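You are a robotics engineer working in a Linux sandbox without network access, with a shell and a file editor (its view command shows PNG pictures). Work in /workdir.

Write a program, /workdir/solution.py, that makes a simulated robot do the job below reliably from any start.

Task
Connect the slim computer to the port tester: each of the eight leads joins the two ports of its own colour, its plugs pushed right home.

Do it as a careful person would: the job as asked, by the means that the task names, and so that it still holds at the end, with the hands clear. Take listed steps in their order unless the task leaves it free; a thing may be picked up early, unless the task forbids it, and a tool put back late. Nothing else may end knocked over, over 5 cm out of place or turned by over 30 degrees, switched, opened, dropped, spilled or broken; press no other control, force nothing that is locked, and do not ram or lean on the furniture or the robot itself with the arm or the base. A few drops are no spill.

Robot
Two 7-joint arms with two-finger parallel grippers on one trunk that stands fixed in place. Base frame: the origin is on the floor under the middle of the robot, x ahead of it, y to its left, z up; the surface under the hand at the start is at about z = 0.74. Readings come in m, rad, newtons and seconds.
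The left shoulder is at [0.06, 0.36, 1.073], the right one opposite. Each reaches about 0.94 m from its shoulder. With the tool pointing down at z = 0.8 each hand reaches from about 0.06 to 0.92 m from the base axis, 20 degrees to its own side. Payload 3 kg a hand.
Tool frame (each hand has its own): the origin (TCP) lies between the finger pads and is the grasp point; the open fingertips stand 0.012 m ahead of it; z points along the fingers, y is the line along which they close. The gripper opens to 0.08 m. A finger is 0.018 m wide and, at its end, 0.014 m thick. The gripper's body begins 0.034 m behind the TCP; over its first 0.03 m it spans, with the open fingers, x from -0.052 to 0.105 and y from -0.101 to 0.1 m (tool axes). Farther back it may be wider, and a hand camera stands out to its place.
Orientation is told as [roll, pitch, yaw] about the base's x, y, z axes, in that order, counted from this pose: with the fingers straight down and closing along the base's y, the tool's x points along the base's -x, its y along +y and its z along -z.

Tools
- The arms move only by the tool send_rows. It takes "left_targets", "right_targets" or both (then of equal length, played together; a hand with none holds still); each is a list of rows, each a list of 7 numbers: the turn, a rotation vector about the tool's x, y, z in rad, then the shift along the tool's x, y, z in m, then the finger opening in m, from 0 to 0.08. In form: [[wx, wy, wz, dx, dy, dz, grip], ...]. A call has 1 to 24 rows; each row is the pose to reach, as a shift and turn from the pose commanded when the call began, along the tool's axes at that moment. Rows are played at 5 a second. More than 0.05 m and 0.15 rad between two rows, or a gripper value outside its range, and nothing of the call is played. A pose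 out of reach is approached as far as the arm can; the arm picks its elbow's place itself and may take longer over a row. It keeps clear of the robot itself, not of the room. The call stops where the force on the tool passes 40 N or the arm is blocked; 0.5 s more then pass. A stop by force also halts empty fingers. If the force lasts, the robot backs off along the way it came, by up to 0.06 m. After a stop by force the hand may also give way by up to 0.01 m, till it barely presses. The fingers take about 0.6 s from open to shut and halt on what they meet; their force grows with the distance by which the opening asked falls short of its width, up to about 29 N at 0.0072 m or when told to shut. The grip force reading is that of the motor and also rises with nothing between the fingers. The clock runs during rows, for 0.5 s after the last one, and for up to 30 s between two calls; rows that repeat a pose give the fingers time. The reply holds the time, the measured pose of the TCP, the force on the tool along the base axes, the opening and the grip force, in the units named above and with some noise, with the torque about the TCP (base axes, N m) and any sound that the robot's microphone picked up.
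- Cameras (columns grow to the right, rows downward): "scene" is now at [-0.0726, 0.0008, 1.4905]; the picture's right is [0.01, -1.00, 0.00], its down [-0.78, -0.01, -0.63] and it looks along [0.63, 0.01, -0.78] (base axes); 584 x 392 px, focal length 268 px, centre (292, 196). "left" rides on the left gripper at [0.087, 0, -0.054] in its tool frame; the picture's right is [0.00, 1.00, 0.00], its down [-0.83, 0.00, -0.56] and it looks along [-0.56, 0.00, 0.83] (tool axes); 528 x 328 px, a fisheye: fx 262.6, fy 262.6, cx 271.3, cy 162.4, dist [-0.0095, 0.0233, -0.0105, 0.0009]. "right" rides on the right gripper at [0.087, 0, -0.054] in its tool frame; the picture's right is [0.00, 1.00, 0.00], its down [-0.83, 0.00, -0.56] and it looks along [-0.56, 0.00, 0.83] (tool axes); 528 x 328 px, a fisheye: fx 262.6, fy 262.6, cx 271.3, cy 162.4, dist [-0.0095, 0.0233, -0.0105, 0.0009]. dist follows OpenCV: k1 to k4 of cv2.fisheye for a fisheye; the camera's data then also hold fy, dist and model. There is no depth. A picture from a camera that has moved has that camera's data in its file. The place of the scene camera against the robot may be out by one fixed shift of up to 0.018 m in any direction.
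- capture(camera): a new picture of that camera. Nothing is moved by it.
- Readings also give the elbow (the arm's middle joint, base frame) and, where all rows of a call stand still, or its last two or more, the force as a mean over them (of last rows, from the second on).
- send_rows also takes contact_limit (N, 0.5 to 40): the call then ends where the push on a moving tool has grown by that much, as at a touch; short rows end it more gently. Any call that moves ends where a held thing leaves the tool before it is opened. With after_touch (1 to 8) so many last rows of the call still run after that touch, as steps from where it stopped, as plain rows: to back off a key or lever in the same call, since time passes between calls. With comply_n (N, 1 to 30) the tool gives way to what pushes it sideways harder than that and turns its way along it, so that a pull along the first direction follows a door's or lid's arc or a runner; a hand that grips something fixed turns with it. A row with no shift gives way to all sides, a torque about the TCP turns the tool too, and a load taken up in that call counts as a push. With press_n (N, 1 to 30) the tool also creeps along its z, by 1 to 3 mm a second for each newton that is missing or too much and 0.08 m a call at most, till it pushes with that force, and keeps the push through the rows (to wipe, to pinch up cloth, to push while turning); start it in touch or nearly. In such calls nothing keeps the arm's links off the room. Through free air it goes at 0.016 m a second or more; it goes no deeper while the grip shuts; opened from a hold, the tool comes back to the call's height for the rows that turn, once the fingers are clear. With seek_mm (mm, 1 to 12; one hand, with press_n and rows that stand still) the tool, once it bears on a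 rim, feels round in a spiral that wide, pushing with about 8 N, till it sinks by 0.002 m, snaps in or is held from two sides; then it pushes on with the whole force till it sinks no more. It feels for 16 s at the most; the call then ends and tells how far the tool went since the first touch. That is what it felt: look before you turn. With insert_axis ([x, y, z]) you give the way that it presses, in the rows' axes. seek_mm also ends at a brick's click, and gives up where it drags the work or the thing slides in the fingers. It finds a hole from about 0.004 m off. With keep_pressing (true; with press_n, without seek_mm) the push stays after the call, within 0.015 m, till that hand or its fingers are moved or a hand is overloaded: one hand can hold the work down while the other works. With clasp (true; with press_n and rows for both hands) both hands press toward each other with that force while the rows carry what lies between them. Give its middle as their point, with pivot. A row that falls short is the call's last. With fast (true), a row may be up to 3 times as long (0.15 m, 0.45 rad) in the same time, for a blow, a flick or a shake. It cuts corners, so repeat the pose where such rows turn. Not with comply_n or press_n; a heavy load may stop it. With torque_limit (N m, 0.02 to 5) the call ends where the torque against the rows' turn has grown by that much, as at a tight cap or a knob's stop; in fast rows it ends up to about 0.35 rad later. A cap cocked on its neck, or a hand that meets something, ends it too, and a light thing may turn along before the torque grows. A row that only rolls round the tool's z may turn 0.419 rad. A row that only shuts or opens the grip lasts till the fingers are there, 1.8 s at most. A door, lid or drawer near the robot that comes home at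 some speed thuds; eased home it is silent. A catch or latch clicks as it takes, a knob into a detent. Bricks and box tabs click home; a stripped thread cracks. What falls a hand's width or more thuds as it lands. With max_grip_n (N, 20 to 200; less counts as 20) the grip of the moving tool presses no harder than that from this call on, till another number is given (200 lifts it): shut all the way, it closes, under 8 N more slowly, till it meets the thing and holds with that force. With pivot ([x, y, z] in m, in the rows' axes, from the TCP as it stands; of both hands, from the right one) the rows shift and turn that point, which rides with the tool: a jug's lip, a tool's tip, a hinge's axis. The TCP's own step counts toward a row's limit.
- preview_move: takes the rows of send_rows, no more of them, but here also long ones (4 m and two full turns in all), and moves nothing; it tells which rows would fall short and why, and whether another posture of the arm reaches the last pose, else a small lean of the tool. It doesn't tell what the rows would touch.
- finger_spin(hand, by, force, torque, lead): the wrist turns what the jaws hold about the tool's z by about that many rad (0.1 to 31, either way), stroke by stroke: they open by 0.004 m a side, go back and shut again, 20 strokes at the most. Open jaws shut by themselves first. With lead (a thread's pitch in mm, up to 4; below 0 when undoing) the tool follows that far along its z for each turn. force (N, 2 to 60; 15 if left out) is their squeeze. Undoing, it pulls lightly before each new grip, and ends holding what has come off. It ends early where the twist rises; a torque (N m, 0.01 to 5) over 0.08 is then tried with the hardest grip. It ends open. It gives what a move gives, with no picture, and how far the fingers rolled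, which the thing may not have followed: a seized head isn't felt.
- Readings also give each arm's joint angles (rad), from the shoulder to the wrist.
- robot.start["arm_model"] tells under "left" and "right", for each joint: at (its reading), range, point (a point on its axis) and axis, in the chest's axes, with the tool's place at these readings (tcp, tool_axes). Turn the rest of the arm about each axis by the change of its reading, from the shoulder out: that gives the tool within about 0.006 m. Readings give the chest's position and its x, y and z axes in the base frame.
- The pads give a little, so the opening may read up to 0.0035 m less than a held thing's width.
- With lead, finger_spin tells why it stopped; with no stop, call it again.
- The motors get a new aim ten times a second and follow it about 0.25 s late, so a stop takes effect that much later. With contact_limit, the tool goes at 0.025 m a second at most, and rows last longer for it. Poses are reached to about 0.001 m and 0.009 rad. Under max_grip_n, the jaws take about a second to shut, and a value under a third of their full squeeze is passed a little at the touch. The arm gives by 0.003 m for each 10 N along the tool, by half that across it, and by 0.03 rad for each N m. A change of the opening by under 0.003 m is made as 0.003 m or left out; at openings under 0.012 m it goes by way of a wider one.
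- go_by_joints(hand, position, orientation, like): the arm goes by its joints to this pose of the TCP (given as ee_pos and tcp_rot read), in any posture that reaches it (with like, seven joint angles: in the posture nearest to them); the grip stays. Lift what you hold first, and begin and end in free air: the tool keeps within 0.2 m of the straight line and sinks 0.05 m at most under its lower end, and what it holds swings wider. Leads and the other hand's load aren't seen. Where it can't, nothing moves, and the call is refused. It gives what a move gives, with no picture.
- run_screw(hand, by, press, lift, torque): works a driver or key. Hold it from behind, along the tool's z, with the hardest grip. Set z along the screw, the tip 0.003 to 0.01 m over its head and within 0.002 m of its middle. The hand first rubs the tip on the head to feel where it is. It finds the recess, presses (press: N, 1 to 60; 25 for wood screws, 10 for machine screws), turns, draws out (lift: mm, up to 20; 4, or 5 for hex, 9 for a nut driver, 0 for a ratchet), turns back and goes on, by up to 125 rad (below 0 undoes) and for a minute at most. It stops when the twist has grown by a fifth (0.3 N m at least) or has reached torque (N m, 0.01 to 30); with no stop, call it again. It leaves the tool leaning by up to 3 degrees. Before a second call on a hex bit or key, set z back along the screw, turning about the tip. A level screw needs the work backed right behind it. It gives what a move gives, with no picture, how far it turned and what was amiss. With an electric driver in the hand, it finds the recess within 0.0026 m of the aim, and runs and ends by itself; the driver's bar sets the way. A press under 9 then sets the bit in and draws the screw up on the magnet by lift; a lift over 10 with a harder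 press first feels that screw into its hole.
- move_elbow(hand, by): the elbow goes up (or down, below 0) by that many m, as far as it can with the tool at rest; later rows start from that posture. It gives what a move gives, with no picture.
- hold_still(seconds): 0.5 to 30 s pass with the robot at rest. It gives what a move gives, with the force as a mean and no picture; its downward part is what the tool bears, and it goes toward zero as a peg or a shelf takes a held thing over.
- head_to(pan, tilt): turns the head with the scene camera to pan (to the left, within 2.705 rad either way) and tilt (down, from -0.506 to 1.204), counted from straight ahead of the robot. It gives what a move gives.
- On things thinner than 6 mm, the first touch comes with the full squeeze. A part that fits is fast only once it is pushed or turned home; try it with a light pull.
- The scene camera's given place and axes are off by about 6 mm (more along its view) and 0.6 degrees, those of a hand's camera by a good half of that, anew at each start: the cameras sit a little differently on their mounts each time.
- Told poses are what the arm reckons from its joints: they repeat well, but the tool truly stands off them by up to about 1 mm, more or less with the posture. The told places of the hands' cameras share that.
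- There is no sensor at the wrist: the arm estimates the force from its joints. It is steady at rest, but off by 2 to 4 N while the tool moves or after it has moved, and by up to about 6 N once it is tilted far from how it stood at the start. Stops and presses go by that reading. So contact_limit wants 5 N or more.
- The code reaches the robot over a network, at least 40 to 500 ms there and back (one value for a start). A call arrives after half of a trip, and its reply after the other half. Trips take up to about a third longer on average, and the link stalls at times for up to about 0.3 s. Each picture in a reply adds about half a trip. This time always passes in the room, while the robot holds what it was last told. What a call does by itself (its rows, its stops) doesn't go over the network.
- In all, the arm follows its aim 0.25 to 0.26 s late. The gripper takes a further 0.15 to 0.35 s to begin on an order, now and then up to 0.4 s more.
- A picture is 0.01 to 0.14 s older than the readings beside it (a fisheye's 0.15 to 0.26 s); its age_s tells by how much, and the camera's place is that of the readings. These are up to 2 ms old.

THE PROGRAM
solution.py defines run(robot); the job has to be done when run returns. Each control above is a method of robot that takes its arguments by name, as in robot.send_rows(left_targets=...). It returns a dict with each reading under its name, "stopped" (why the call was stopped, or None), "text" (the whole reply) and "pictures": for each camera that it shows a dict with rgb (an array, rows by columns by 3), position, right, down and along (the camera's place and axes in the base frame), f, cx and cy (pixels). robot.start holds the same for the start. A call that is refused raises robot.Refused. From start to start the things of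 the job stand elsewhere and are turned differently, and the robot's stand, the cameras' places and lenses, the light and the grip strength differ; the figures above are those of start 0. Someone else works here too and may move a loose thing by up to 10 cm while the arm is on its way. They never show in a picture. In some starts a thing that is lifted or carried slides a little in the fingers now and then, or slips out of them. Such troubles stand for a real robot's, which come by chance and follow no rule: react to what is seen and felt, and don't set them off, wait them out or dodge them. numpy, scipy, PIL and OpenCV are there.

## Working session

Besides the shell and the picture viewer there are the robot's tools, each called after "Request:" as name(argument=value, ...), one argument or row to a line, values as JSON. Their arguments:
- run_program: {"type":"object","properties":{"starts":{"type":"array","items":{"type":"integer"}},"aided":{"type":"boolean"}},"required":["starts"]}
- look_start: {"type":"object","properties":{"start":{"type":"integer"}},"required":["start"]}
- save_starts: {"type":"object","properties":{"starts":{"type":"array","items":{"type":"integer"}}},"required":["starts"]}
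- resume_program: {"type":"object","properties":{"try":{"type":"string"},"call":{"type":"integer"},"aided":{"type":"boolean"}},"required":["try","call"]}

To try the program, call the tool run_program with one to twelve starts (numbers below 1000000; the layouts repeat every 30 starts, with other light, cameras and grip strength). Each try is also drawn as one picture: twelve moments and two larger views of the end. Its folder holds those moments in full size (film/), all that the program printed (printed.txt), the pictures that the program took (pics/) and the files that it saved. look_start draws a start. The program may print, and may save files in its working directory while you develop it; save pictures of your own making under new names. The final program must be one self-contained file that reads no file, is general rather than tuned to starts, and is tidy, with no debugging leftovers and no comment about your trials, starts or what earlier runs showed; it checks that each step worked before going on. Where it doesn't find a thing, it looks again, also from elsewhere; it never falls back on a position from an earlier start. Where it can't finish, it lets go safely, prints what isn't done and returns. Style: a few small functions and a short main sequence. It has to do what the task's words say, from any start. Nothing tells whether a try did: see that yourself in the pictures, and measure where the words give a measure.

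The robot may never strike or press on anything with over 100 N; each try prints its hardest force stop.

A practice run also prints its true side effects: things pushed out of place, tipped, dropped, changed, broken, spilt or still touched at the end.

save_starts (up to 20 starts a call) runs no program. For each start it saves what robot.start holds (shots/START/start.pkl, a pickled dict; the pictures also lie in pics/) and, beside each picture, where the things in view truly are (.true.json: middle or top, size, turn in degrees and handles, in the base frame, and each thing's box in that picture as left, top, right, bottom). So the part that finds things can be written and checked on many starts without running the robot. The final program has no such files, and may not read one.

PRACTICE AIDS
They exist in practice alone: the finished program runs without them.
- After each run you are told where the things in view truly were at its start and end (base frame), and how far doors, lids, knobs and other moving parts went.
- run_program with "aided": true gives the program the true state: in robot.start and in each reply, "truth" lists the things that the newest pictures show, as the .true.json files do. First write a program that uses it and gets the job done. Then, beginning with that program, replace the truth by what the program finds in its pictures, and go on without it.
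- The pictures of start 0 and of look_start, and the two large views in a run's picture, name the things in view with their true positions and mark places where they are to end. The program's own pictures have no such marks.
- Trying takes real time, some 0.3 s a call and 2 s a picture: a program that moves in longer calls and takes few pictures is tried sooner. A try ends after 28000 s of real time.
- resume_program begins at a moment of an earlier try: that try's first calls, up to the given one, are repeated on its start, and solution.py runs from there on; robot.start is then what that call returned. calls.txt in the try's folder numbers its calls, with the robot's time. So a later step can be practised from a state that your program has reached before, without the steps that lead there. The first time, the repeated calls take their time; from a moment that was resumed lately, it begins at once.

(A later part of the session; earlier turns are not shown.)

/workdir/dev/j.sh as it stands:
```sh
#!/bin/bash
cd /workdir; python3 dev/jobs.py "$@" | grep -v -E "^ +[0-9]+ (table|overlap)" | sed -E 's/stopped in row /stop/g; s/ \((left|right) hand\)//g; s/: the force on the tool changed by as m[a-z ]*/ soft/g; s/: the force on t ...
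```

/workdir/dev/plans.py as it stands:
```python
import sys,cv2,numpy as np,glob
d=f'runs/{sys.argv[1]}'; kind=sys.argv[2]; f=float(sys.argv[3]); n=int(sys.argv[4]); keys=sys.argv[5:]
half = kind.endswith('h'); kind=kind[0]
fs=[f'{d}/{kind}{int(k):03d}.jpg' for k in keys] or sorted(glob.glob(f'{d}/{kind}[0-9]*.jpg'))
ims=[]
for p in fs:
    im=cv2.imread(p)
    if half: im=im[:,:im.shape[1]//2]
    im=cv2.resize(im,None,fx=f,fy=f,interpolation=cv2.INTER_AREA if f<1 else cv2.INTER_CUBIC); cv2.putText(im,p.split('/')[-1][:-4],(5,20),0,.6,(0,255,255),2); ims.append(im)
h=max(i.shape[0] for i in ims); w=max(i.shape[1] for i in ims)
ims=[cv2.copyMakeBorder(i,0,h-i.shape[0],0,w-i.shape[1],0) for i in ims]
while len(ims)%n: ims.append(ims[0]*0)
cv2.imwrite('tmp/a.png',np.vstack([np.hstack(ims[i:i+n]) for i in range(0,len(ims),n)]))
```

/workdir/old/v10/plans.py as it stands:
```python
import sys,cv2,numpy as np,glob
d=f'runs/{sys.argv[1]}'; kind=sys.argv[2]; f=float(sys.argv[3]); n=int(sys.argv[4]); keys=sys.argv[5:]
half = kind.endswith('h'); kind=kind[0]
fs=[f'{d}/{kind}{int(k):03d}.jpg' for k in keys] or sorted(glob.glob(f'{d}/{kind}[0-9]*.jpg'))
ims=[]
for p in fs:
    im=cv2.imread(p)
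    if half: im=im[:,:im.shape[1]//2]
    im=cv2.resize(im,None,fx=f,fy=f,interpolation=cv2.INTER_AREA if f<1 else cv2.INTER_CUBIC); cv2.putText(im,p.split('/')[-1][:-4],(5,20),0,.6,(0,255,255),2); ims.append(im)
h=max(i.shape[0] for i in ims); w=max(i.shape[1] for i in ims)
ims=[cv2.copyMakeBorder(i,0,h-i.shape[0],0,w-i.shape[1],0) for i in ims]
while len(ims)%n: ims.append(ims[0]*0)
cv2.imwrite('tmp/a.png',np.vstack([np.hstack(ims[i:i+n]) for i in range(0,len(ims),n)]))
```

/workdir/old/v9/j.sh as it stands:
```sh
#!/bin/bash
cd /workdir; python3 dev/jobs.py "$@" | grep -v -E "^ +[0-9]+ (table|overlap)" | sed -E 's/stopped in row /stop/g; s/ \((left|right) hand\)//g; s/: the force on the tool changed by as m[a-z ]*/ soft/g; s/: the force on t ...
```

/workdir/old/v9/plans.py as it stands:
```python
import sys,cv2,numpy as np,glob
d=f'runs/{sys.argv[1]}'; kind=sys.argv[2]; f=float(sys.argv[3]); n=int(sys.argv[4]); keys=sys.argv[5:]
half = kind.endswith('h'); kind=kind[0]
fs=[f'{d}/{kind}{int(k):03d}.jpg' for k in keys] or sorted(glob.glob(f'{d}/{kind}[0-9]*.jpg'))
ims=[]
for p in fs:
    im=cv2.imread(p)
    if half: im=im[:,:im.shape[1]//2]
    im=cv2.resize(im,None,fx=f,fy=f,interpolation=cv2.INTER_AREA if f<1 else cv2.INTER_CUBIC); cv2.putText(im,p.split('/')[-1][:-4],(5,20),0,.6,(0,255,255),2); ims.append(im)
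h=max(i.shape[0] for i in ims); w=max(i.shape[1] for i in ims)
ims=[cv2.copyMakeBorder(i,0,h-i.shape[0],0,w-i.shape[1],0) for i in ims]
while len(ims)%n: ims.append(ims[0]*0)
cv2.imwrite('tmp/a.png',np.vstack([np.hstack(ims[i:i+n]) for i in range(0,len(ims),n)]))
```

Request:
run_program(
  starts=[211,213,214,222,226,227,20,21,22,23,24,25],
)

```text
start 211: the program ran to its end; ended at 2006 s after 844 calls; force stops 0; side effects: none; picture: runs/045_start211/film.png
truly, at the start (base frame, m): black test lead middle [0.495, 0.061, 0.743]; black test plug middle [0.48, 0.364, 0.746], turned 1.0 degrees; black test plug middle [0.505, -0.24, 0.746], turned -176.0 degrees; red test lead middle [0.559, 0.169, 0.742]; red test plug middle [0.548, 0.471, 0.745], turned 2.0 degrees; red test plug middle [0.572, -0.133, 0.745], turned -178.0 degrees; blue test lead middle [0.672, 0.026, 0.742]; blue test plug middle [0.667, 0.328, 0.744], turned 1.0 degrees; blue test plug middle [0.677, -0.276, 0.744], turned -179.0 degrees; white test lead middle [0.515, 0.132, 0.745]; white test plug middle [0.498, 0.432, 0.744], turned 1.0 degrees; white test plug middle [0.594, -0.151, 0.751], turned -151.0 degrees; yellow test lead middle [0.604, -0.022, 0.742]; yellow test plug middle [0.602, 0.282, 0.746], turned 0.0 degrees; yellow test plug middle [0.605, -0.325, 0.746], turned -180.0 degrees; green test lead middle [0.737, 0.115, 0.742]
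truly, at the end (base frame, m): black test lead middle [0.603, 0.123, 0.759]; black test plug middle [0.724, 0.307, 0.782], turned -81.0 degrees; black test plug middle [0.759, -0.005, 0.782], turned -90.0 degrees; red test lead middle [0.614, 0.099, 0.758]; red test plug middle [0.73, 0.277, 0.782], turned -81.0 degrees; red test plug middle [0.76, -0.065, 0.782], turned -89.0 degrees; blue test lead middle [0.625, 0.08, 0.756]; blue test plug middle [0.734, 0.247, 0.782], turned -81.0 degrees; blue test plug middle [0.76, 0.025, 0.782], turned -88.0 degrees; white test lead middle [0.617, 0.052, 0.76]; white test plug middle [0.739, 0.218, 0.782], turned -81.0 degrees; white test plug middle [0.76, -0.124, 0.781], turned -90.0 degrees; yellow test lead middle [0.637, 0.037, 0.754]; yellow test plug middle [0.747, 0.189, 0.782], turned -81.0 degrees; yellow test plug middle [0.763, -0.034, 0.782], turned -90.0 degrees; green test lead middle [0.681, 0.01, 0.757]

start 213: the program ran to its end; ended at 1818 s after 752 calls; force stops 0; side effects: none; picture: runs/045_start213/film.png
truly, at the start (base frame, m): black test lead middle [0.474, -0.029, 0.743]; black test plug middle [0.495, 0.27, 0.746], turned -1.0 degrees; black test plug middle [0.485, -0.329, 0.746], turned -178.0 degrees; red test lead middle [0.577, -0.011, 0.742]; red test plug middle [0.581, 0.291, 0.745], turned -1.0 degrees; red test plug middle [0.573, -0.314, 0.745], turned 179.0 degrees; blue test lead middle [0.654, -0.047, 0.742]; blue test plug middle [0.66, 0.255, 0.744], turned -1.0 degrees; blue test plug middle [0.649, -0.35, 0.744], turned 179.0 degrees; white test lead middle [0.489, 0.009, 0.742]; white test plug middle [0.465, 0.31, 0.744], turned 6.0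 degrees; white test plug middle [0.514, -0.292, 0.744], turned -180.0 degrees; yellow test lead middle [0.693, -0.13, 0.742]; yellow test plug middle [0.729, 0.172, 0.746], turned -7.0 degrees; yellow test plug middle [0.657, -0.431, 0.746], turned 173.0 degrees; green test lead middle [0.749, -0.051, 0.742]
truly, at the end (base frame, m): black test lead middle [0.62, 0.037, 0.761]; black test plug middle [0.759, 0.224, 0.782], turned -90.0 degrees; black test plug middle [0.741, -0.098, 0.782], turned -88.0 degrees; red test lead middle [0.631, -0.004, 0.758]; red test plug middle [0.76, 0.194, 0.782], turned -90.0 degrees; red test plug middle [0.744, -0.158, 0.782], turned -87.0 degrees; blue test lead middle [0.656, -0.013, 0.76]; blue test plug middle [0.76, 0.164, 0.782], turned -90.0 degrees; blue test plug middle [0.74, -0.068, 0.782], turned -87.0 degrees; white test lead middle [0.62, -0.034, 0.764]; white test plug middle [0.76, 0.134, 0.782], turned -90.0 degrees; white test plug middle [0.746, -0.217, 0.782], turned -88.0 degrees; yellow test lead middle [0.662, -0.043, 0.757]; yellow test plug middle [0.763, 0.104, 0.782], turned -90.0 degrees; yellow test plug middle [0.746, -0.128, 0.782], turned -85.0 degrees; green test lead middle [0.668, -0.058, 0.755]

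start 214: the program ran to its end; ended at 674 s after 287 calls; force stops 0; side effects: none; picture: runs/045_start214/film.png
truly, at the start (base frame, m): black test lead middle [0.348, 0.062, 0.743]; black test plug middle [0.386, 0.362, 0.746], turned -5.0 degrees; black test plug middle [0.324, -0.24, 0.746], turned 174.0 degrees; red test lead middle [0.419, 0.159, 0.742]; red test plug middle [0.403, 0.461, 0.745], turned 3.0 degrees; red test plug middle [0.435, -0.143, 0.745], turned -177.0 degrees; blue test lead middle [0.533, 0.063, 0.743]; blue test plug middle [0.523, 0.363, 0.744], turned 0.0 degrees; blue test plug middle [0.532, -0.238, 0.744], turned -179.0 degrees; white test lead middle [0.365, 0.166, 0.742]; white test plug middle [0.362, 0.468, 0.744], turned 0.0 degrees; white test plug middle [0.367, -0.136, 0.744], turned -179.0 degrees; yellow test lead middle [0.463, 0.03, 0.742]; yellow test plug middle [0.463, 0.333, 0.746], turned 0.0 degrees; yellow test plug middle [0.463, -0.274, 0.746], turned -180.0 degrees; green test lead middle [0.547, 0.177, 0.742]
truly, at the end (base frame, m): black test lead middle [0.348, 0.062, 0.743]; black test plug middle [0.386, 0.362, 0.746], turned -5.0 degrees; black test plug middle [0.324, -0.24, 0.746], turned 174.0 degrees; red test lead middle [0.418, 0.159, 0.742]; red test plug middle [0.403, 0.461, 0.745], turned 3.0 degrees; red test plug middle [0.431, -0.144, 0.745], turned -180.0 degrees; blue test lead middle [0.478, 0.05, 0.742]; blue test plug middle [0.518, 0.346, 0.744], turned -20.0 degrees; blue test plug middle [0.485, -0.251, 0.744], turned -167.0 degrees; white test lead middle [0.365, 0.166, 0.742]; white test plug middle [0.362, 0.468, 0.744], turned 0.0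 degrees; white test plug middle [0.367, -0.137, 0.744], turned -179.0 degrees; yellow test lead middle [0.458, 0.029, 0.742]; yellow test plug middle [0.463, 0.333, 0.746], turned -1.0 degrees; yellow test plug middle [0.463, -0.274, 0.746], turned -179.0 degrees; green test lead middle [0.493, 0.155, 0.744]

start 222: the program ran to its end; ended at 1649 s after 717 calls; force stops 0; side effects: none; picture: runs/045_start222/film.png
truly, at the start (base frame, m): black test lead middle [0.485, 0.062, 0.742]; black test plug middle [0.481, 0.365, 0.746], turned 1.0 degrees; black test plug middle [0.488, -0.242, 0.746], turned -179.0 degrees; red test lead middle [0.561, 0.184, 0.742]; red test plug middle [0.54, 0.486, 0.745], turned 4.0 degrees; red test plug middle [0.583, -0.118, 0.745], turned -176.0 degrees; blue test lead middle [0.674, 0.065, 0.743]; blue test plug middle [0.668, 0.367, 0.744], turned 1.0 degrees; blue test plug middle [0.677, -0.237, 0.744], turned -179.0 degrees; white test lead middle [0.508, 0.162, 0.742]; white test plug middle [0.492, 0.464, 0.744], turned 3.0 degrees; white test plug middle [0.523, -0.14, 0.744], turned -177.0 degrees; yellow test lead middle [0.649, 0.136, 0.742]; yellow test plug middle [0.661, 0.439, 0.746], turned -2.0 degrees; yellow test plug middle [0.637, -0.167, 0.746], turned 178.0 degrees; green test lead middle [0.733, 0.234, 0.742]
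truly, at the end (base frame, m): black test lead middle [0.61, 0.199, 0.758]; black test plug middle [0.74, 0.385, 0.782], turned -86.0 degrees; black test plug middle [0.751, 0.051, 0.782], turned -95.0 degrees; red test lead middle [0.622, 0.174, 0.755]; red test plug middle [0.743, 0.355, 0.782], turned -86.0 degrees; red test plug middle [0.747, -0.009, 0.782], turned -95.0 degrees; blue test lead middle [0.651, 0.133, 0.758]; blue test plug middle [0.745, 0.325, 0.782], turned -86.0 degrees; blue test plug middle [0.754, 0.08, 0.782], turned -93.0 degrees; white test lead middle [0.614, 0.122, 0.759]; white test plug middle [0.747, 0.295, 0.782], turned -86.0 degrees; white test plug middle [0.743, -0.069, 0.782], turned -94.0 degrees; yellow test lead middle [0.633, 0.126, 0.756]; yellow test plug middle [0.752, 0.266, 0.782], turned -86.0 degrees; yellow test plug middle [0.753, 0.02, 0.782], turned -93.0 degrees; green test lead middle [0.634, 0.088, 0.761]

start 226: the program ran to its end; ended at 2450 s after 979 calls; force stops 1, the hardest at 40 N; side effects: none; picture: runs/045_start226/film.png
truly, at the start (base frame, m): black test lead middle [0.53, 0.08, 0.742]; black test plug middle [0.544, 0.383, 0.746], turned -3.0 degrees; black test plug middle [0.516, -0.224, 0.746], turned 177.0 degrees; red test lead middle [0.624, 0.075, 0.742]; red test plug middle [0.626, 0.377, 0.745], turned 0.0 degrees; red test plug middle [0.622, -0.228, 0.745], turned 180.0 degrees; blue test lead middle [0.737, 0.033, 0.742]; blue test plug middle [0.724, 0.335, 0.744], turned 3.0 degrees; blue test plug middle [0.752, -0.27, 0.744], turned -177.0 degrees; white test lead middle [0.58, 0.087, 0.742]; white test plug middle [0.585, 0.389, 0.744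], turned -2.0 degrees; white test plug middle [0.575, -0.216, 0.744], turned 179.0 degrees; yellow test lead middle [0.67, 0.002, 0.742]; yellow test plug middle [0.66, 0.306, 0.746], turned 2.0 degrees; yellow test plug middle [0.679, -0.301, 0.746], turned -178.0 degrees; green test lead middle [0.796, 0.114, 0.742]
truly, at the end (base frame, m): black test lead middle [0.668, 0.084, 0.759]; black test plug middle [0.806, 0.273, 0.782], turned -89.0 degrees; black test plug middle [0.791, -0.056, 0.782], turned -88.0 degrees; red test lead middle [0.675, 0.06, 0.756]; red test plug middle [0.807, 0.243, 0.782], turned -88.0 degrees; red test plug middle [0.793, -0.116, 0.782], turned -88.0 degrees; blue test lead middle [0.7, 0.043, 0.754]; blue test plug middle [0.808, 0.213, 0.782], turned -90.0 degrees; blue test plug middle [0.791, -0.027, 0.782], turned -87.0 degrees; white test lead middle [0.668, 0.009, 0.763]; white test plug middle [0.808, 0.183, 0.782], turned -89.0 degrees; white test plug middle [0.795, -0.176, 0.782], turned -89.0 degrees; yellow test lead middle [0.663, 0.004, 0.757]; yellow test plug middle [0.812, 0.153, 0.782], turned -89.0 degrees; yellow test plug middle [0.795, -0.086, 0.782], turned -88.0 degrees; green test lead middle [0.751, -0.003, 0.763]

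start 227: the program ran to its end; ended at 2538 s after 949 calls; force stops 0; side effects: none; picture: runs/045_start227/film.png
truly, at the start (base frame, m): black test lead middle [0.521, -0.089, 0.745]; black test plug middle [0.688, 0.12, 0.747], turned -75.0 degrees; black test plug middle [0.489, -0.38, 0.746], turned 180.0 degrees; red test lead middle [0.578, -0.012, 0.742]; red test plug middle [0.58, 0.29, 0.745], turned 0.0 degrees; red test plug middle [0.564, -0.314, 0.745], turned 173.0 degrees; blue test lead middle [0.663, -0.1, 0.742]; blue test plug middle [0.675, 0.203, 0.744], turned -2.0 degrees; blue test plug middle [0.651, -0.402, 0.744], turned 178.0 degrees; white test lead middle [0.493, 0.033, 0.742]; white test plug middle [0.48, 0.335, 0.744], turned 0.0 degrees; white test plug middle [0.505, -0.27, 0.744], turned -178.0 degrees; yellow test lead middle [0.593, -0.077, 0.742]; yellow test plug middle [0.604, 0.226, 0.746], turned -2.0 degrees; yellow test plug middle [0.584, -0.381, 0.746], turned -180.0 degrees; green test lead middle [0.709, 0.019, 0.742]
truly, at the end (base frame, m): black test lead middle [0.613, 0.06, 0.762]; black test plug middle [0.75, 0.23, 0.782], turned 91.0 degrees; black test plug middle [0.737, -0.097, 0.782], turned 87.0 degrees; red test lead middle [0.622, 0.001, 0.758]; red test plug middle [0.751, 0.2, 0.782], turned -90.0 degrees; red test plug middle [0.735, -0.157, 0.782], turned -92.0 degrees; blue test lead middle [0.615, -0.001, 0.755]; blue test plug middle [0.743, 0.167, 0.744], turned -54.0 degrees; blue test plug middle [0.739, -0.067, 0.782], turned -92.0 degrees; white test lead middle [0.609, -0.035, 0.758]; white test plug middle [0.751, 0.14, 0.781], turned -89.0 degrees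; white test plug middle [0.732, -0.217, 0.782], turned -93.0 degrees; yellow test lead middle [0.625, -0.031, 0.755]; yellow test plug middle [0.754, 0.11, 0.782], turned -91.0 degrees; yellow test plug middle [0.74, -0.127, 0.782], turned -92.0 degrees; green test lead middle [0.643, -0.06, 0.754]

start 20: the program ran to its end; ended at 5822 s after 2192 calls; force stops 2, the hardest at 40 N; side effects: ak antenna1 was pushed out of place; picture: runs/045_start20/film.png
truly, at the start (base frame, m): black test lead middle [0.32, -0.001, 0.742]; black test plug middle [0.329, 0.303, 0.746], turned -2.0 degrees; black test plug middle [0.312, -0.304, 0.746], turned 178.0 degrees; red test lead middle [0.43, 0.032, 0.742]; red test plug middle [0.438, 0.334, 0.745], turned -1.0 degrees; red test plug middle [0.422, -0.271, 0.745], turned 179.0 degrees; blue test lead middle [0.536, 0.022, 0.742]; blue test plug middle [0.518, 0.324, 0.744], turned 4.0 degrees; blue test plug middle [0.556, -0.28, 0.744], turned -179.0 degrees; white test lead middle [0.369, 0.111, 0.742]; white test plug middle [0.365, 0.413, 0.744], turned 1.0 degrees; white test plug middle [0.372, -0.192, 0.744], turned -179.0 degrees; yellow test lead middle [0.471, -0.061, 0.742]; yellow test plug middle [0.45, 0.242, 0.746], turned 4.0 degrees; yellow test plug middle [0.491, -0.364, 0.746], turned -176.0 degrees; green test lead middle [0.568, 0.132, 0.742]
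truly, at the end (base frame, m): black test lead middle [0.467, 0.075, 0.757]; black test plug middle [0.586, 0.265, 0.782], turned -90.0 degrees; black test plug middle [0.607, -0.054, 0.782], turned -90.0 degrees; red test lead middle [0.466, 0.054, 0.756]; red test plug middle [0.585, 0.237, 0.781], turned -95.0 degrees; red test plug middle [0.605, -0.113, 0.782], turned -92.0 degrees; blue test lead middle [0.476, 0.066, 0.775]; blue test plug middle [0.588, 0.205, 0.782], turned -89.0 degrees; blue test plug middle [0.609, -0.023, 0.782], turned -92.0 degrees; white test lead middle [0.468, 0.011, 0.755]; white test plug middle [0.588, 0.175, 0.782], turned -90.0 degrees; white test plug middle [0.603, -0.172, 0.782], turned -92.0 degrees; yellow test lead middle [0.495, 0.01, 0.789]; yellow test plug middle [0.592, 0.145, 0.782], turned -89.0 degrees; yellow test plug middle [0.61, -0.083, 0.782], turned -92.0 degrees; green test lead middle [0.46, -0.147, 0.76]

start 21: the program ran to its end; ended at 2160 s after 960 calls; force stops 0; side effects: none; picture: runs/045_start21/film.png
truly, at the start (base frame, m): black test lead middle [0.4, -0.165, 0.744]; black test plug middle [0.396, 0.138, 0.746], turned 8.0 degrees; black test plug middle [0.395, -0.468, 0.746], turned 180.0 degrees; red test lead middle [0.448, 0.018, 0.743]; red test plug middle [0.425, 0.319, 0.745], turned 4.0 degrees; red test plug middle [0.483, -0.282, 0.748], turned -168.0 degrees; blue test lead middle [0.658, -0.02, 0.742]; blue test plug middle [0.695, 0.28, 0.744], turned -6.0 degrees; blue test plug middle [0.622, -0.32, 0.744], turned 173.0 degrees; white test lead middle [0.394, -0.024, 0.743]; white test plug middle [0.376, 0.277, 0.744], turned 4.0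 degrees; white test plug middle [0.408, -0.325, 0.744], turned -177.0 degrees; yellow test lead middle [0.553, -0.103, 0.743]; yellow test plug middle [0.518, 0.191, 0.746], turned -9.0 degrees; yellow test plug middle [0.583, -0.403, 0.746], turned -173.0 degrees; green test lead middle [0.643, -0.137, 0.743]
truly, at the end (base frame, m): black test lead middle [0.519, -0.015, 0.758]; black test plug middle [0.652, 0.172, 0.782], turned -88.0 degrees; black test plug middle [0.651, -0.156, 0.782], turned -87.0 degrees; red test lead middle [0.525, -0.044, 0.759]; red test plug middle [0.654, 0.142, 0.782], turned -88.0 degrees; red test plug middle [0.654, -0.216, 0.783], turned -88.0 degrees; blue test lead middle [0.543, -0.016, 0.756]; blue test plug middle [0.655, 0.112, 0.782], turned -88.0 degrees; blue test plug middle [0.65, -0.127, 0.782], turned 95.0 degrees; white test lead middle [0.528, -0.078, 0.762]; white test plug middle [0.656, 0.082, 0.782], turned -88.0 degrees; white test plug middle [0.657, -0.276, 0.782], turned -88.0 degrees; yellow test lead middle [0.543, -0.12, 0.755]; yellow test plug middle [0.66, 0.052, 0.782], turned -87.0 degrees; yellow test plug middle [0.655, -0.186, 0.782], turned -86.0 degrees; green test lead middle [0.572, -0.127, 0.766]

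start 22: the program did not end by itself; ended at 622 s after 295 calls; force stops 0; side effects: pt yellow lead a is still touched; picture: runs/045_start22/film.png
truly, at the start (base frame, m): black test lead middle [0.435, -0.053, 0.742]; black test plug middle [0.445, 0.25, 0.746], turned -2.0 degrees; black test plug middle [0.425, -0.357, 0.746], turned 178.0 degrees; red test lead middle [0.517, 0.053, 0.743]; red test plug middle [0.521, 0.354, 0.745], turned 1.0 degrees; red test plug middle [0.446, -0.23, 0.755], turned 144.0 degrees; blue test lead middle [0.619, 0.021, 0.742]; blue test plug middle [0.617, 0.324, 0.744], turned 0.0 degrees; blue test plug middle [0.621, -0.281, 0.744], turned -180.0 degrees; white test lead middle [0.471, 0.082, 0.742]; white test plug middle [0.487, 0.384, 0.744], turned -3.0 degrees; white test plug middle [0.455, -0.22, 0.744], turned 177.0 degrees; yellow test lead middle [0.57, 0.035, 0.742]; yellow test plug middle [0.56, 0.338, 0.746], turned 2.0 degrees; yellow test plug middle [0.58, -0.268, 0.746], turned -178.0 degrees; green test lead middle [0.715, 0.129, 0.743]
truly, at the end (base frame, m): black test lead middle [0.435, -0.053, 0.742]; black test plug middle [0.445, 0.25, 0.746], turned -2.0 degrees; black test plug middle [0.425, -0.357, 0.746], turned 178.0 degrees; red test lead middle [0.517, 0.053, 0.743]; red test plug middle [0.521, 0.354, 0.745], turned 1.0 degrees; red test plug middle [0.446, -0.23, 0.755], turned 144.0 degrees; blue test lead middle [0.56, 0.019, 0.744]; blue test plug middle [0.568, 0.278, 0.744], turned -11.0 degrees; blue test plug middle [0.538, -0.228, 0.744], turned -152.0 degrees; white test lead middle [0.471, 0.082, 0.742]; white test plug middle [0.487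, 0.384, 0.744], turned -3.0 degrees; white test plug middle [0.455, -0.22, 0.744], turned 177.0 degrees; yellow test lead middle [0.568, 0.035, 0.749]; yellow test plug middle [0.56, 0.337, 0.777], turned -4.0 degrees; yellow test plug middle [0.58, -0.268, 0.746], turned -178.0 degrees; green test lead middle [0.638, 0.145, 0.744]

start 23: the program ran to its end; ended at 2288 s after 955 calls; force stops 1, the hardest at 40 N; side effects: none; picture: runs/045_start23/film.png
truly, at the start (base frame, m): black test lead middle [0.414, 0.027, 0.743]; black test plug middle [0.386, 0.328, 0.746], turned 5.0 degrees; black test plug middle [0.44, -0.274, 0.746], turned -175.0 degrees; red test lead middle [0.511, 0.198, 0.743]; red test plug middle [0.561, 0.494, 0.745], turned -4.0 degrees; red test plug middle [0.452, -0.096, 0.746], turned 157.0 degrees; blue test lead middle [0.548, 0.073, 0.743]; blue test plug middle [0.56, 0.374, 0.744], turned 1.0 degrees; blue test plug middle [0.559, -0.227, 0.744], turned -180.0 degrees; white test lead middle [0.424, 0.179, 0.742]; white test plug middle [0.43, 0.481, 0.744], turned -1.0 degrees; white test plug middle [0.415, -0.124, 0.744], turned 176.0 degrees; yellow test lead middle [0.523, 0.1, 0.743]; yellow test plug middle [0.519, 0.403, 0.746], turned 2.0 degrees; yellow test plug middle [0.524, -0.204, 0.746], turned -180.0 degrees; green test lead middle [0.609, 0.118, 0.742]
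truly, at the end (base frame, m): black test lead middle [0.515, 0.194, 0.758]; black test plug middle [0.654, 0.053, 0.782], turned -91.0 degrees; red test lead middle [0.537, 0.172, 0.755]; red test plug middle [0.642, 0.344, 0.782], turned -86.0 degrees; red test plug middle [0.653, -0.007, 0.782], turned -92.0 degrees; blue test lead middle [0.551, 0.129, 0.756]; blue test plug middle [0.645, 0.313, 0.782], turned -84.0 degrees; blue test plug middle [0.655, 0.083, 0.782], turned -90.0 degrees; white test lead middle [0.518, 0.12, 0.757]; white test plug middle [0.647, 0.284, 0.782], turned -85.0 degrees; white test plug middle [0.652, -0.067, 0.782], turned -91.0 degrees; yellow test lead middle [0.529, 0.119, 0.755]; yellow test plug middle [0.653, 0.254, 0.782], turned -86.0 degrees; yellow test plug middle [0.657, 0.023, 0.782], turned -91.0 degrees; green test lead middle [0.526, 0.073, 0.762]; green test plug middle [0.655, 0.224, 0.782], turned -85.0 degrees

start 24: the program ran to its end; ended at 1739 s after 768 calls; force stops 0; side effects: none; picture: runs/045_start24/film.png
truly, at the start (base frame, m): black test lead middle [0.386, 0.037, 0.742]; black test plug middle [0.392, 0.341, 0.746], turned -1.0 degrees; black test plug middle [0.381, -0.266, 0.746], turned 179.0 degrees; red test lead middle [0.435, 0.171, 0.742]; red test plug middle [0.404, 0.469, 0.745], turned 8.0 degrees; red test plug middle [0.474, -0.127, 0.745], turned -172.0 degrees; blue test lead middle [0.6, 0.033, 0.743]; blue test plug middle [0.564, 0.324, 0.744], turned -5.0 degrees; blue test plug middle [0.607, -0.262, 0.744], turned -176.0 degrees; white test lead middle [0.454, 0.169, 0.743]; white test plug middle [0.49, 0.464, 0.744], turned -6.0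 degrees; white test plug middle [0.421, -0.123, 0.744], turned -175.0 degrees; yellow test lead middle [0.506, -0.013, 0.742]; yellow test plug middle [0.495, 0.291, 0.746], turned 2.0 degrees; yellow test plug middle [0.516, -0.316, 0.746], turned -178.0 degrees; green test lead middle [0.579, 0.139, 0.742]
truly, at the end (base frame, m): black test lead middle [0.51, 0.134, 0.761]; black test plug middle [0.645, 0.002, 0.782], turned -90.0 degrees; red test lead middle [0.512, 0.107, 0.758]; red test plug middle [0.624, 0.305, 0.782], turned -93.0 degrees; red test plug middle [0.645, -0.059, 0.782], turned -89.0 degrees; blue test lead middle [0.55, 0.081, 0.756]; blue test plug middle [0.622, 0.275, 0.782], turned -93.0 degrees; blue test plug middle [0.646, 0.032, 0.782], turned -92.0 degrees; white test lead middle [0.503, 0.062, 0.76]; white test plug middle [0.621, 0.245, 0.782], turned -93.0 degrees; white test plug middle [0.645, -0.118, 0.782], turned -91.0 degrees; yellow test lead middle [0.521, 0.057, 0.755]; yellow test plug middle [0.622, 0.215, 0.782], turned -93.0 degrees; yellow test plug middle [0.648, -0.028, 0.782], turned -92.0 degrees; green test lead middle [0.521, 0.032, 0.754]; green test plug middle [0.62, 0.185, 0.782], turned -94.0 degrees

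start 25: the program ran to its end; ended at 2208 s after 907 calls; force stops 0; side effects: none; picture: runs/045_start25/film.png
truly, at the start (base frame, m): black test lead middle [0.412, -0.06, 0.742]; black test plug middle [0.41, 0.244, 0.746], turned 0.0 degrees; black test plug middle [0.414, -0.364, 0.746], turned -180.0 degrees; red test lead middle [0.573, -0.073, 0.742]; red test plug middle [0.562, 0.229, 0.745], turned 3.0 degrees; red test plug middle [0.585, -0.376, 0.745], turned -178.0 degrees; blue test lead middle [0.619, -0.122, 0.742]; blue test plug middle [0.61, 0.18, 0.744], turned 2.0 degrees; blue test plug middle [0.629, -0.424, 0.744], turned -178.0 degrees; white test lead middle [0.496, -0.053, 0.743]; white test plug middle [0.493, 0.245, 0.744], turned 9.0 degrees; white test plug middle [0.472, -0.352, 0.744], turned 178.0 degrees; yellow test lead middle [0.558, -0.153, 0.743]; yellow test plug middle [0.494, 0.138, 0.75], turned 27.0 degrees; yellow test plug middle [0.571, -0.455, 0.746], turned -179.0 degrees; green test lead middle [0.675, 0.0, 0.742]
truly, at the end (base frame, m): black test lead middle [0.578, -0.015, 0.762]; black test plug middle [0.686, 0.197, 0.782], turned -85.0 degrees; black test plug middle [0.689, -0.144, 0.782], turned -89.0 degrees; red test lead middle [0.593, -0.052, 0.761]; red test plug middle [0.689, 0.168, 0.782], turned -87.0 degrees; red test plug middle [0.69, -0.203, 0.782], turned -90.0 degrees; blue test lead middle [0.585, -0.045, 0.762]; blue test plug middle [0.691, 0.138, 0.782], turned -86.0 degrees; blue test plug middle [0.69, -0.113, 0.782], turned -89.0 degrees; white test lead middle [0.564, -0.069, 0.764]; white test plug middle [0.693, 0.108, 0.782], turned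 -85.0 degrees; white test plug middle [0.689, -0.263, 0.782], turned -90.0 degrees; yellow test lead middle [0.61, -0.075, 0.753]; yellow test plug middle [0.698, 0.078, 0.782], turned -85.0 degrees; yellow test plug middle [0.693, -0.173, 0.782], turned -91.0 degrees; green test lead middle [0.621, -0.097, 0.766]
```

Request:
resume_program(
  try="044_start184",
  call=1439,
)

```text
start 184: the program ran to its end; ended at 3341 s after 10 calls; force stops 0; side effects: none; picture: runs/046_start184/film.png
truly, at the start (base frame, m): black test lead middle [0.348, 0.062, 0.743]; black test plug middle [0.386, 0.362, 0.746], turned -5.0 degrees; black test plug middle [0.325, -0.24, 0.746], turned 174.0 degrees; red test lead middle [0.419, 0.159, 0.742]; red test plug middle [0.403, 0.461, 0.745], turned 3.0 degrees; red test plug middle [0.435, -0.143, 0.745], turned -177.0 degrees; blue test lead middle [0.533, 0.063, 0.743]; blue test plug middle [0.523, 0.363, 0.744], turned 0.0 degrees; blue test plug middle [0.532, -0.238, 0.744], turned -179.0 degrees; white test lead middle [0.365, 0.166, 0.742]; white test plug middle [0.361, 0.468, 0.744], turned 1.0 degrees; white test plug middle [0.367, -0.136, 0.744], turned -179.0 degrees; yellow test lead middle [0.463, 0.03, 0.742]; yellow test plug middle [0.463, 0.333, 0.746], turned 0.0 degrees; yellow test plug middle [0.463, -0.274, 0.746], turned -180.0 degrees; green test lead middle [0.547, 0.177, 0.742]
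truly, at the end (base frame, m): black test lead middle [0.471, 0.154, 0.762]; black test plug middle [0.609, 0.325, 0.782], turned 90.0 degrees; black test plug middle [0.609, 0.006, 0.782], turned 90.0 degrees; red test lead middle [0.478, 0.124, 0.755]; red test plug middle [0.609, 0.295, 0.782], turned -90.0 degrees; red test plug middle [0.609, -0.054, 0.781], turned -91.0 degrees; blue test lead middle [0.474, 0.127, 0.758]; blue test plug middle [0.609, 0.265, 0.782], turned -90.0 degrees; blue test plug middle [0.609, 0.035, 0.782], turned -87.0 degrees; white test lead middle [0.475, 0.07, 0.759]; white test plug middle [0.61, 0.235, 0.782], turned -90.0 degrees; white test plug middle [0.609, -0.113, 0.782], turned -92.0 degrees; yellow test lead middle [0.476, 0.095, 0.76]; yellow test plug middle [0.612, 0.205, 0.782], turned -90.0 degrees; yellow test plug middle [0.612, -0.025, 0.782], turned -89.0 degrees; green test lead middle [0.508, 0.05, 0.758]
```

```bash
cd /workdir; for s in 211 213 214 222 226 227 20 21 22 23 24 25; do echo "== $s: $(grep -E 'Not plugged|Stopped' runs/045_start$s/log.txt | cut -c1-150 | tr '\n' ';') $(stat -c %y runs/045_start$s/log.txt | cut -c12-19)"; done; stat -c %y runs/046_start184/log.txt; cat runs/046_start184/log.txt | cut -c1-220; cat runs/045_start22/printed.txt | tail -20; tail -5 runs/045_start22/log.txt | cut -c1-250; tail -3 runs/045_start22/calls.txt
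```

```text
== 211:  06:16:01
== 213:  06:12:38
== 214: [283 t=665 p81] Stopped: A lead is caught on the left hand.;[287 t=674 p81] Not plugged in on the left: black, red, blue, white, yellow, green, pink, orange;[287 t=674 p81] Not plugged in on the right: black, red, blue, white, yellow, green, orange; 05:59:21
== 222:  06:10:53
== 226:  06:21:08
== 227: [949 t=2538 p232] Not plugged in on the left: blue; 06:21:54
== 20: [2192 t=5822 p678] Not plugged in on the left: green;[2192 t=5822 p678] Not plugged in on the right: green; 07:02:23
== 21:  06:19:42
== 22:  05:55:32
== 23:  06:19:00
== 24:  06:13:14
== 25:  06:18:26
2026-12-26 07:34:25.520896167 +0000
[2 t=3312 p0]    reply: stopped in row 3 (left hand): the force on the tool changed by as much as was asked; the commanded pose now lies on the row's line, as far along as the tool got
[2 t=3312 p0] CAUGHT left [ 0.4671  0.1599  0.8781 -0.005  -0.008  -0.007 ] [ 4.6 -3.5 -2.4]
[288 t=610 p112] JOB right yellow insert 0.0
[289 t=614 p112]    joints [-0.63   0.274  0.663  2.512  0.316  0.435  1.272]
[291 t=616 p113]    joints [-0.442  0.522  0.483  2.094  0.115  0.593  1.436]
[292 t=616 p114] fit yellow 0.9 [ 0.5805 -0.2788  0.7462] [ 0.004   0.0176 -1.5392] 0.3 [-0.3  0.1]
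[292 t=616 p114] WAY ('insert', np.float64(0.0), np.float64(0.015), array([-0.021,  0.007,  0.   ]))
293 618.1 s send_rows
294 619.5 s send_rows
295 621.6 s send_rows
```

```bash
cd /workdir; W=230 dev/j.sh 045_start214 045_start22 | grep -v covered
```

```text
== 045_start214
   20 left 5.1 blaredbluwhiyelgrepinora [0.6227 0.2196 0.7814 0.0001 0.0032 -0.0001] 0.15 [1. 1. 1. 1. 1. 1. 1. 1.]
   39 right 5.3 blublayelredpinwhioragre [0.5989 -0.0782 0.7866 -0.0016 0.0284 0.0556] 0.13 [1. 1. 1. 1. 1. 0.7 1. 1.]
 <stop22 soft>
   52 shoved [-16.2 1.6 -0.2] [-1.4 -2.8 1.]
 BOXr197[19.6, 1.6, 0.4, -18.6]
60 p26 Rora move 2.61: fit0.84 move(2.61 b37 p0.34) r5.4 r6.1 w6.1
   77 PEELED 0.0059 [10.8 15.2 -3.5]
 put BOXr203[-32.8, -54.9, -4.0, 291.2]
91 p33 Lora comb 5.3: len0.125
109 p39 Lora move 3.41: fit0.78 move(3.41 b37) <stop7 soft> dn3.2 <stop7 soft> dn4.1 <stop6 soft> dn5.5
137 p48 Rblu rake 1.8: fit0.88 rake(1.8 b26) len0.052
159 p56 Rgre rake 3.8: fit0.8 rake(3.8 b25 p-0.27) dn1.6 len0.092
181 p64 Lpin insert 1.03: fit0.8 insert(1.03 b17) w8.8
190 p66 Rpin insert 0.0: fit0.8 insert(0.0 b21) w8.5 e3.6/-0.011 e0.1/0.01 OK2.3 regrip 0.0023 <left far> regrip 0.0023 <left far> TAUT <left far> <stop14 soft> put <left far>
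   252 CAUGHT left [0.3302 0.2059 0.8246 0.002 -0.445 -0.297] [-0.2 -0.9 -0.9]
 <left far> <left far>
   256 CAUGHT left [0.3213 0.168 0.8896 -0.702 -0.054 -0.277] [-1. -0.7 0.]
 <left far> <left far> <left far>
   260 CAUGHT left [0.3476 0.2433 0.9218 -0.373 -0.203 -0.162] [0.6 -0.3 -0.4]
 <left far> <left far> <left far>
   264 CAUGHT left [0.3491 0.2428 0.9169 -0.378 -0.187 -0.161] [-0.3 1.5 -0.2]
 <left far> <left far>
   268 CAUGHT left [0.3567 0.3063 0.9039 -0.6 -0.18 -0.073] [-0.7 -1.8 -0.1]
 <left far> <left far> <left far>
   272 CAUGHT left [0.3522 0.2953 0.8903 -0.396 -0.112 -0.077] [-0.3 -0.2 -0.9]
 <left far> <left far> <left far>
   276 CAUGHT left [0.372 0.3428 0.9255 -0.363 -0.237 0.002] [0.2 -0.4 0.2]
 <left far> <left far> <left far>
   280 CAUGHT left [0.3745 0.3427 0.9201 -0.339 -0.218 0.003] [-0.9 -0.1 -0.7]
 <left far> <left far>
   283 Stopped: A lead is caught on the left hand.
 <left far>
   287 Not plugged in on the left: black, red, blue, white, yellow, green, pink, orange
   287 Not plugged in on the right: black, red, blue, white, yellow, green, orange
== 045_start22
   20 left 5.0 blaredbluwhiyelgrepinora [0.7104 0.1828 0.786 0.0042 0.0242 0.0525] 0.19 [1. 1. 1. 0.7 1. 1. 1. 1.]
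   39 right 4.5 blublayelredpinwhioragre [0.7231 -0.1303 0.7817 -0.0002 0.0009 0.0017] 0.21 [1. 1. 1. 1. 1. 0.5 1. 1.]
 <stop19 soft>
   58 shoved [-25.2 4.7 -3.1] [-3.8 0. 0.4]
 BOXl170[12.2, 6.0, -0.4, -48.0]
72 p34 Lgre move 2.61: fit0.82 move(2.61 b37 p0.34) r5.7 w5.7
   86 PEELED 0.0053 [-0.5 -2. -0.9]
 put BOXl172[-4.4, -5.3, -4.6, 30.9]
105 p45 Rblu move 1.38: fit0.89 move(1.38 b1) w14.8 put
134 p55 Rgre rake 1.72: fit0.82 rake(1.44 b13) len0.042
162 p67 Lblu move 2.55: fit0.89 move(2.55 b6 p0.34) <stop5 soft> dn8.0
   176 SLIDE 0.05
 w14.8 put
198 p79 Lora comb 3.36: len0.115
222 p89 Rora move 1.43: fit0.83 move(1.45 b6 p0.17) w8.4 put
250 p99 Lora move 2.32: fit0.81 move(1.66 b25) w8.7 put
279 p110 Lyel insert 0.0: fit0.88 insert(0.0 b21) w14.1
288 p112 Ryel insert 0.0: fit0.9 insert(0.0 b21)
```

```bash
cd /workdir; free -m; cat /sys/fs/cgroup/memory.max /sys/fs/cgroup/memory.peak /sys/fs/cgroup/memory.events 2>/dev/null; dmesg 2>/dev/null | tail -3; ls -la runs/045_start22/*.pkl runs/045_start22/printed.txt; df -h /workdir | tail -1; awk -F'[[ ]' '$2>=200 && $2<=256' runs/045_start214/log.txt | grep -v -E " end |push " | cut -c1-330
```

```text
               total        used        free      shared  buff/cache   available
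Mem:            3984         387        3510          13         337        3597
Swap:              0           0           0
-rw-r--r-- 1 agent agent 0 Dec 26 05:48 runs/045_start22/printed.txt
/dev/vda        252G   15G   67G  19% /
[203 t=482 p69] box left 154 [-0.4  0.5  0.2  0.4  1.7 -0.4] 0.85
[203 t=482 p69]    edge 3.6 -0.011 0.03
[207 t=496 p70] box right 181 [-0.   0.   0.4 -0.9  0.3 -0.2] 0.83
[207 t=496 p70]    edge 0.1 0.01 0.01
[219 t=513 p70]    reply: heard: snap
[221 t=515 p70] pushed right pink (0, 0) 2.3 {'snap'}
[223 t=519 p70]    off [-0.3 -0.6 -1.9]
[232 t=559 p70] regrip 0.0023 0.0088 [-0.4  2.1  0.5  6.2  1.  -1.9] [-1.9  0.9  1.4] [-0.044  0.827  1.096  2.128  1.026 -0.11  -0.4  ] [-1.532  1.454  1.258  2.66  -1.325  0.679 -0.712]
[237 t=569 p71]    reply: left hand out of reach, approached as far as the arm can: row 1
[242 t=582 p71] regrip 0.0023 0.0088 [-0.4  1.9  0.4  4.2 -0.5  4.3] [-0.8  1.   1.2] [-0.04   0.819  1.087  2.128  1.028 -0.094 -0.398] [-1.527  1.447  1.26   2.66  -1.312  0.675 -0.714]
[247 t=600 p72]    reply: left hand out of reach, approached as far as the arm can: row 18 (row 18: the arm would meet the robot's body; short by 0.001 m and 0.07 rad)
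[247 t=600 p72] TAUT left [0.435 0.183 0.866] [ 0.329  0.206  0.812  0.002 -0.445 -0.295] [ 0.8  0.5 -1.1]
[249 t=601 p73]    reply: left hand out of reach, approached as far as the arm can: row 1 (row 1: the arm would meet the robot's body; short by 0.015 m and 0.0 rad)
[250 t=606 p73]    reply: stopped in row 14 (left hand): the force on the tool changed by as much as was asked; the commanded pose now lies on the row's line, as far along as the tool got
[250 t=606 p73] put [0.33   0.2374 0.756  0.     0.002  1.5708] [  -31.5    -0.      0.8  -411.5  -309.9 -1832.9] 0.0088
[252 t=612 p73]    reply: left hand out of reach, approached as far as the arm can: row 2 (row 2: the arm would meet the robot's body; short by 0.021 m and 0.0 rad)
[252 t=612 p73] CAUGHT left [ 0.3302  0.2059  0.8246  0.002  -0.445  -0.297 ] [-0.2 -0.9 -0.9]
[254 t=614 p74]    reply: left hand out of reach, approached as far as the arm can: row 1 (row 1: the arm would meet the robot's body; short by 0.015 m and 0.105 rad)
[256 t=620 p74] CAUGHT left [ 0.3213  0.168   0.8896 -0.702  -0.054  -0.277 ] [-1.  -0.7  0. ]ls: cannot access 'runs/045_start22/*.pkl': No such file or directory
```

```bash
cd /workdir; W=260 dev/j.sh 045_start227 | grep -v covered; W=240 dev/j.sh 045_start20 | grep -v covered | head -60
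```

```text
== 045_start227
   20 left 5.5 blaredbluwhiyelgrepinora [0.7648 0.125 0.7816 0.0011 -0.0029 0.0094] 0.13 [1. 1. 1. 0.9 1. 1. 1. 1.]
   39 right 4.7 blublayelredpinwhioragre [0.7474 -0.1726 0.7817 0.0012 0.003 -0.0475] 0.14 [1. 1. 0.9 1. 1. 0.5 1. 1.]
50 p22 Rora rake 1.8: fit0.82 rake(1.8 b17) len0.032
71 p30 Lblu move 2.0: fit0.88 move(2.0 b23) w15.6 put
95 p37 Rgre rake 3.8: fit0.82 rake(3.8 b18 p-0.32) len0.087
117 p45 Lpin insert 0.0: fit0.77 insert(0.0 b21) w8.4
127 p47 Rpin insert 0.0: fit0.79 insert(0.0 b21) w8.8 e-0.2/-0.035 ~ OK1.0 e0.1/0.01 OK0.6
185 p55 Lblu insert 0.09: fit0.87 insert(0.08 b19) w15.2
194 p57 Rblu insert 0.0: fit0.89 insert(0.0 b23) w15.2 e-0.3/-0.011 OK0.1 e-0.1/-0.0 ~ OK0.5
249 p65 Rwhi insert 1.0: fit0.89 insert(1.0 b23) dn1.3 w14.8
258 p67 Lwhi insert 0.21: fit0.85 insert(0.21 b39) r5.6 w5.6 e0.9/0.002 ~ OK0.1 e-0.5/-0.011 OK0.4
319 p79 Lbla comb 5.36: dn2.5 len0.07
343 p89 Lbla tug 4.26: tug 0.0028
367 p95 Lyel insert 1.26: fit0.88 insert(0.21 b37) r6.0 w6.0
378 p97 Ryel insert 0.0: fit0.89 insert(0.0 b21) w14.4 e-0.2/0.002 OK0.1 e-0.1/0.0 ~ OK0.4
445 p109 Lbla insert 3.0: fit0.72 up[-0.1, 4.2] insert(3.08 b25) dn2.4
   457 SLIDE 0.05
 w11.2
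460 p113 Rbla insert 0.0: fit0.84 insert(0.0 b25) w10.8 <stop3 soft> TAUT <stop1 soft> TAUT <stop15 soft> put put
501 p126 Lred insert 0.21: fit0.88 insert(0.38 b39) r6.0 w6.0
513 p128 Rred insert 0.21: fit0.9 insert(0.63 b39) r5.6 w5.6 e-0.8/-0.007 OK0.7 e0.2/0.002 OK0.4
576 p140 Rora insert 3.0: fit0.82 insert(2.63 b37) dn1.3 r6.0 w6.0
587 p142 Lora insert 0.0: fit0.82 insert(0.0 b21) w8.8 e0.4/0.07 ~ OK-0.2 e0.4/-0.019 OK0.6
652 p154 Lgre insert 0.0: fit0.81 insert(0.0 b21) w8.4
661 p156 Rgre insert 0.0: fit0.8 insert(0.0 b21) w8.4 e-0.4/-0.037 OK-0.1 e-0.3/0.084 OK1.1
720 p164 Lbla insert 4.01: fit0.57 up[1.6, 5.4] NOWAY
737 p170 Lbla tug 4.02: tug 0.0028
759 p176 Rbla move 1.2: fit0.84 move(1.2 b25) w10.8 put
789 p186 Lbla insert 4.81: fit0.76 up[-0.5, 5.0] insert(4.81 b40) r5.6 w5.6
801 p188 Rbla insert 0.8: fit0.86 insert(0.8 b25) w11.2 e1.2/-0.22 OK0.2 e0.9/0.084 ~ OK0.5 [seat left blue 3.6] [seat left orange 1.8]
   874 PRESS left blue 0.0036000000000000025
 r0.0 w0.0
   882 PRESS left orange 0.0018000000000000017
 r6.0 w6.0 <pop> ~ noway:Lblu
   949 Not plugged in on the left: blue
== 045_start20
   20 left 5.5 blaredbluwhiyelgrepinora [0.6013 0.1596 0.7814 -0.0017 0.0025 0.0121] 0.15 [1. 1. 1. 0.7 1. 1. 1. 1.]
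   39 right 4.6 blublayelredpinwhioragre [0.6177 -0.1287 0.782 -0.0027 0.0036 -0.0392] 0.14 [1. 0.9 0.9 0.9 1. 0.5 1. 1.]
 noway:Rgre
56 p26 Rblu move 1.45: fit0.89 move(1.45 b6 p0.17) w15.2 put noway:Rgre
84 p36 Lyel insert 1.0: fit0.88 insert(1.0 b21) w14.0
93 p38 Ryel insert 0.0: fit0.89 insert(0.0 b21) w14.0 e-0.7/0.001 ~ OK-0.5 e-0.8/-0.001 OK1.3 noway:Rgre
161 p50 Lgre move 1.2: fit0.82 move(1.2 b21) w8.4 put noway:Rgre
188 p60 Lblu insert 1.2: fit0.89 insert(0.26 b27 p0.34) w15.2
197 p62 Rblu insert 1.0: fit0.89 insert(1.0 b23) dn1.2 w15.2 e-0.3/-0.011 OK-0.2 e0.1/-0.011 OK1.4 noway:Rgre
258 p74 Lgre move 2.0: fit0.82 move(2.12 b28) w8.8 put
286 p84 Lora insert 0.0: fit0.83 insert(0.0 b21) w8.4
295 p86 Rora insert 0.0: fit0.83 insert(0.0 b21) w8.4 e-0.6/-0.072 OK1.2 e-0.5/-0.011 OK1.4
362 p98 Rgre tug 3.78: tug 0.0028
393 p108 Rgre move 4.27: fit0.57 NOWAY
407 p114 Rgre move 5.06: fit0.57
 move(6.97 b21) dn5.2
433 p125 Rgre tug 7.1: <stop12 soft> tug 0.0032 <pop> <stop16 soft> TAUT [seat left blue 3.6]
   461 PRESS left blue 0.0036000000000000025
 r0.0 w0.0 [seat right blue None] [seat right yellow 3.0]
   476 PRESS right yellow 0.0030000000000000027
 r5.2 r6.0 w6.0
503 p147 Rgre tug 4.5: tug 0.0032
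532 p157 Rblu tug 4.62: <stop12 soft> tug 0.0024
561 p167 Lgre tug 4.18: tug 0.0
 noway:Rgre
582 p177 Lgre move 2.8: fit0.82 move(2.91 b25) w8.8 put
612 p187 Lpin insert 1.0: fit0.79 insert(1.0 b21) w8.8
622 p189 Rpin insert 0.0: fit0.79 insert(0.0 b21) w8.8 e0.8/-0.001 OK0.3 e-2.8/0.01 OK2.3
692 p201 Lblu tug 6.38: <stop12 soft> tug 0.0028 <stop10 soft> TAUT
725 p212 Lblu move 1.26: fit0.68 roll0.2 move(1.2 b23) <stop7 soft> dn2.8
751 p223 Lblu move 2.09: fit0.62 NOWAY
771 p233 Lblu move 2.92: fit0.62 move(2.92 b30) w15.2 put
798 p243 Lblu move 3.6: fit0.85 rake(1.6 b5 p-0.37) len0.052
826 p255 Lblu tug 3.46: tug 0.0028
853 p265 Lblu comb 2.12: <stop6 soft> dn6.9 len0.047
876 p275 Lblu move 4.0: fit0.82 up[1.6, 14.7] move(4.37 b1) w15.2 put
906 p285 Lblu move 4.8: fit0.69 roll0.3 up[3.7, 3.4] move(4.92 b27) w16.4 <stop4 soft> put
933 p295 Lblu tug 4.26: tug 0.0032
958 p305 Rblu tug 3.7: <stop11 soft> tug 0.0
979 p315 Lblu tug 5.14: tug 0.0024
1005 p325 Lblu move 5.6: fit0.89 move(5.6 b23) w15.2 put
1032 p335 Rblu comb 3.84: dn-1.1 len0.12
1056 p345 Lblu tug 6.34: tug 0.0032 <stop12 HARD> TAUT
1086 p356 Lblu move 6.4: fit0.89 up[-0.3, 4.8] move(6.4 b23) w15.2 put
1114 p366 Rblu comb 4.64: len0.145
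1138 p376 Lwhi insert 0.21: fit0.86 insert(0.21 b39) r5.6 w5.6
1150 p378 Rwhi insert 0.0: fit0.88 roll0.2 insert(0.0 b23) w15.2 e1.6/-0.039 x-9.7 x-9.7 x-9.6 x-9.7 x-9.6 e-0.3/-0.005 ~ OK1.1 regrip 0.0084 regrip2 0.0084 r5.6 w5.6 e0.1/-0.007 OK-2.0
1267 p398 Lbla insert 1.06: fit0.79 insert(1.0 b25) w10.8
1276 p400 Rbla insert 0.31: fit0.85 insert(0.0 b25) w10.8 e0.1/0.005 OK0.3 e-0.4/0.042 OK1.6
1339 p412 Lred insert 4.21: fit0.7
 insert(2.15 b39) r5.2 r5.6 w5.6
1353 p414 Rred insert 0.21: fit0.91 insert(0.29 b39) r6.0 w6.0 BOXl87[-0.2, 0.4, 0.3, 5.0] e-0.9/-0.012 x-8.1 x-8.8 OK0.4 e-0.2/-0.001 OK0.7
1430 p428 Lblu tug 6.66: tug 0.0
1451 p438 Lgre tug 3.86: tug 0.0028
1478 p448 Lgre insert 3.71: fit0.81 insert(3.71 b37) <stop3 soft> dn12.9
1507 p459 Lgre move 4.09: fit0.81 move(4.0 b21) w8.8 put
1535 p470 Lblu move 7.2: fit0.56 up[4.5, 10.5] move(7.26 b26) w8.4 put
1563 p481 Lgre insert 0.89: fit0.82 insert(0.91 b17) dn-1.2 w8.8
1572 p483 Rgre insert 0.8: fit0.14
```

```bash
cd /workdir; python3 dev/plans.py 045_start20 sh 0.53 3 026 036 050 074 098 108 125 147 167 201 376 448; cp tmp/a.png tmp/b.png;  python3 dev/plans.py 045_start227 sh 0.53 3 022 045 055 065 079 089 095 109 126 164 186 232
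```

```text
[ WARN:0@0.102] global loadsave.cpp:275 findDecoder imread_('runs/045_start227/s232.jpg'): can't open/read file: check file path/integrity
Traceback (most recent call last):
  File "/workdir/dev/plans.py", line 8, in <module>
    if half: im=im[:,:im.shape[1]//2]
                      ^^^^^^^^
AttributeError: 'NoneType' object has no attribute 'shape'
```

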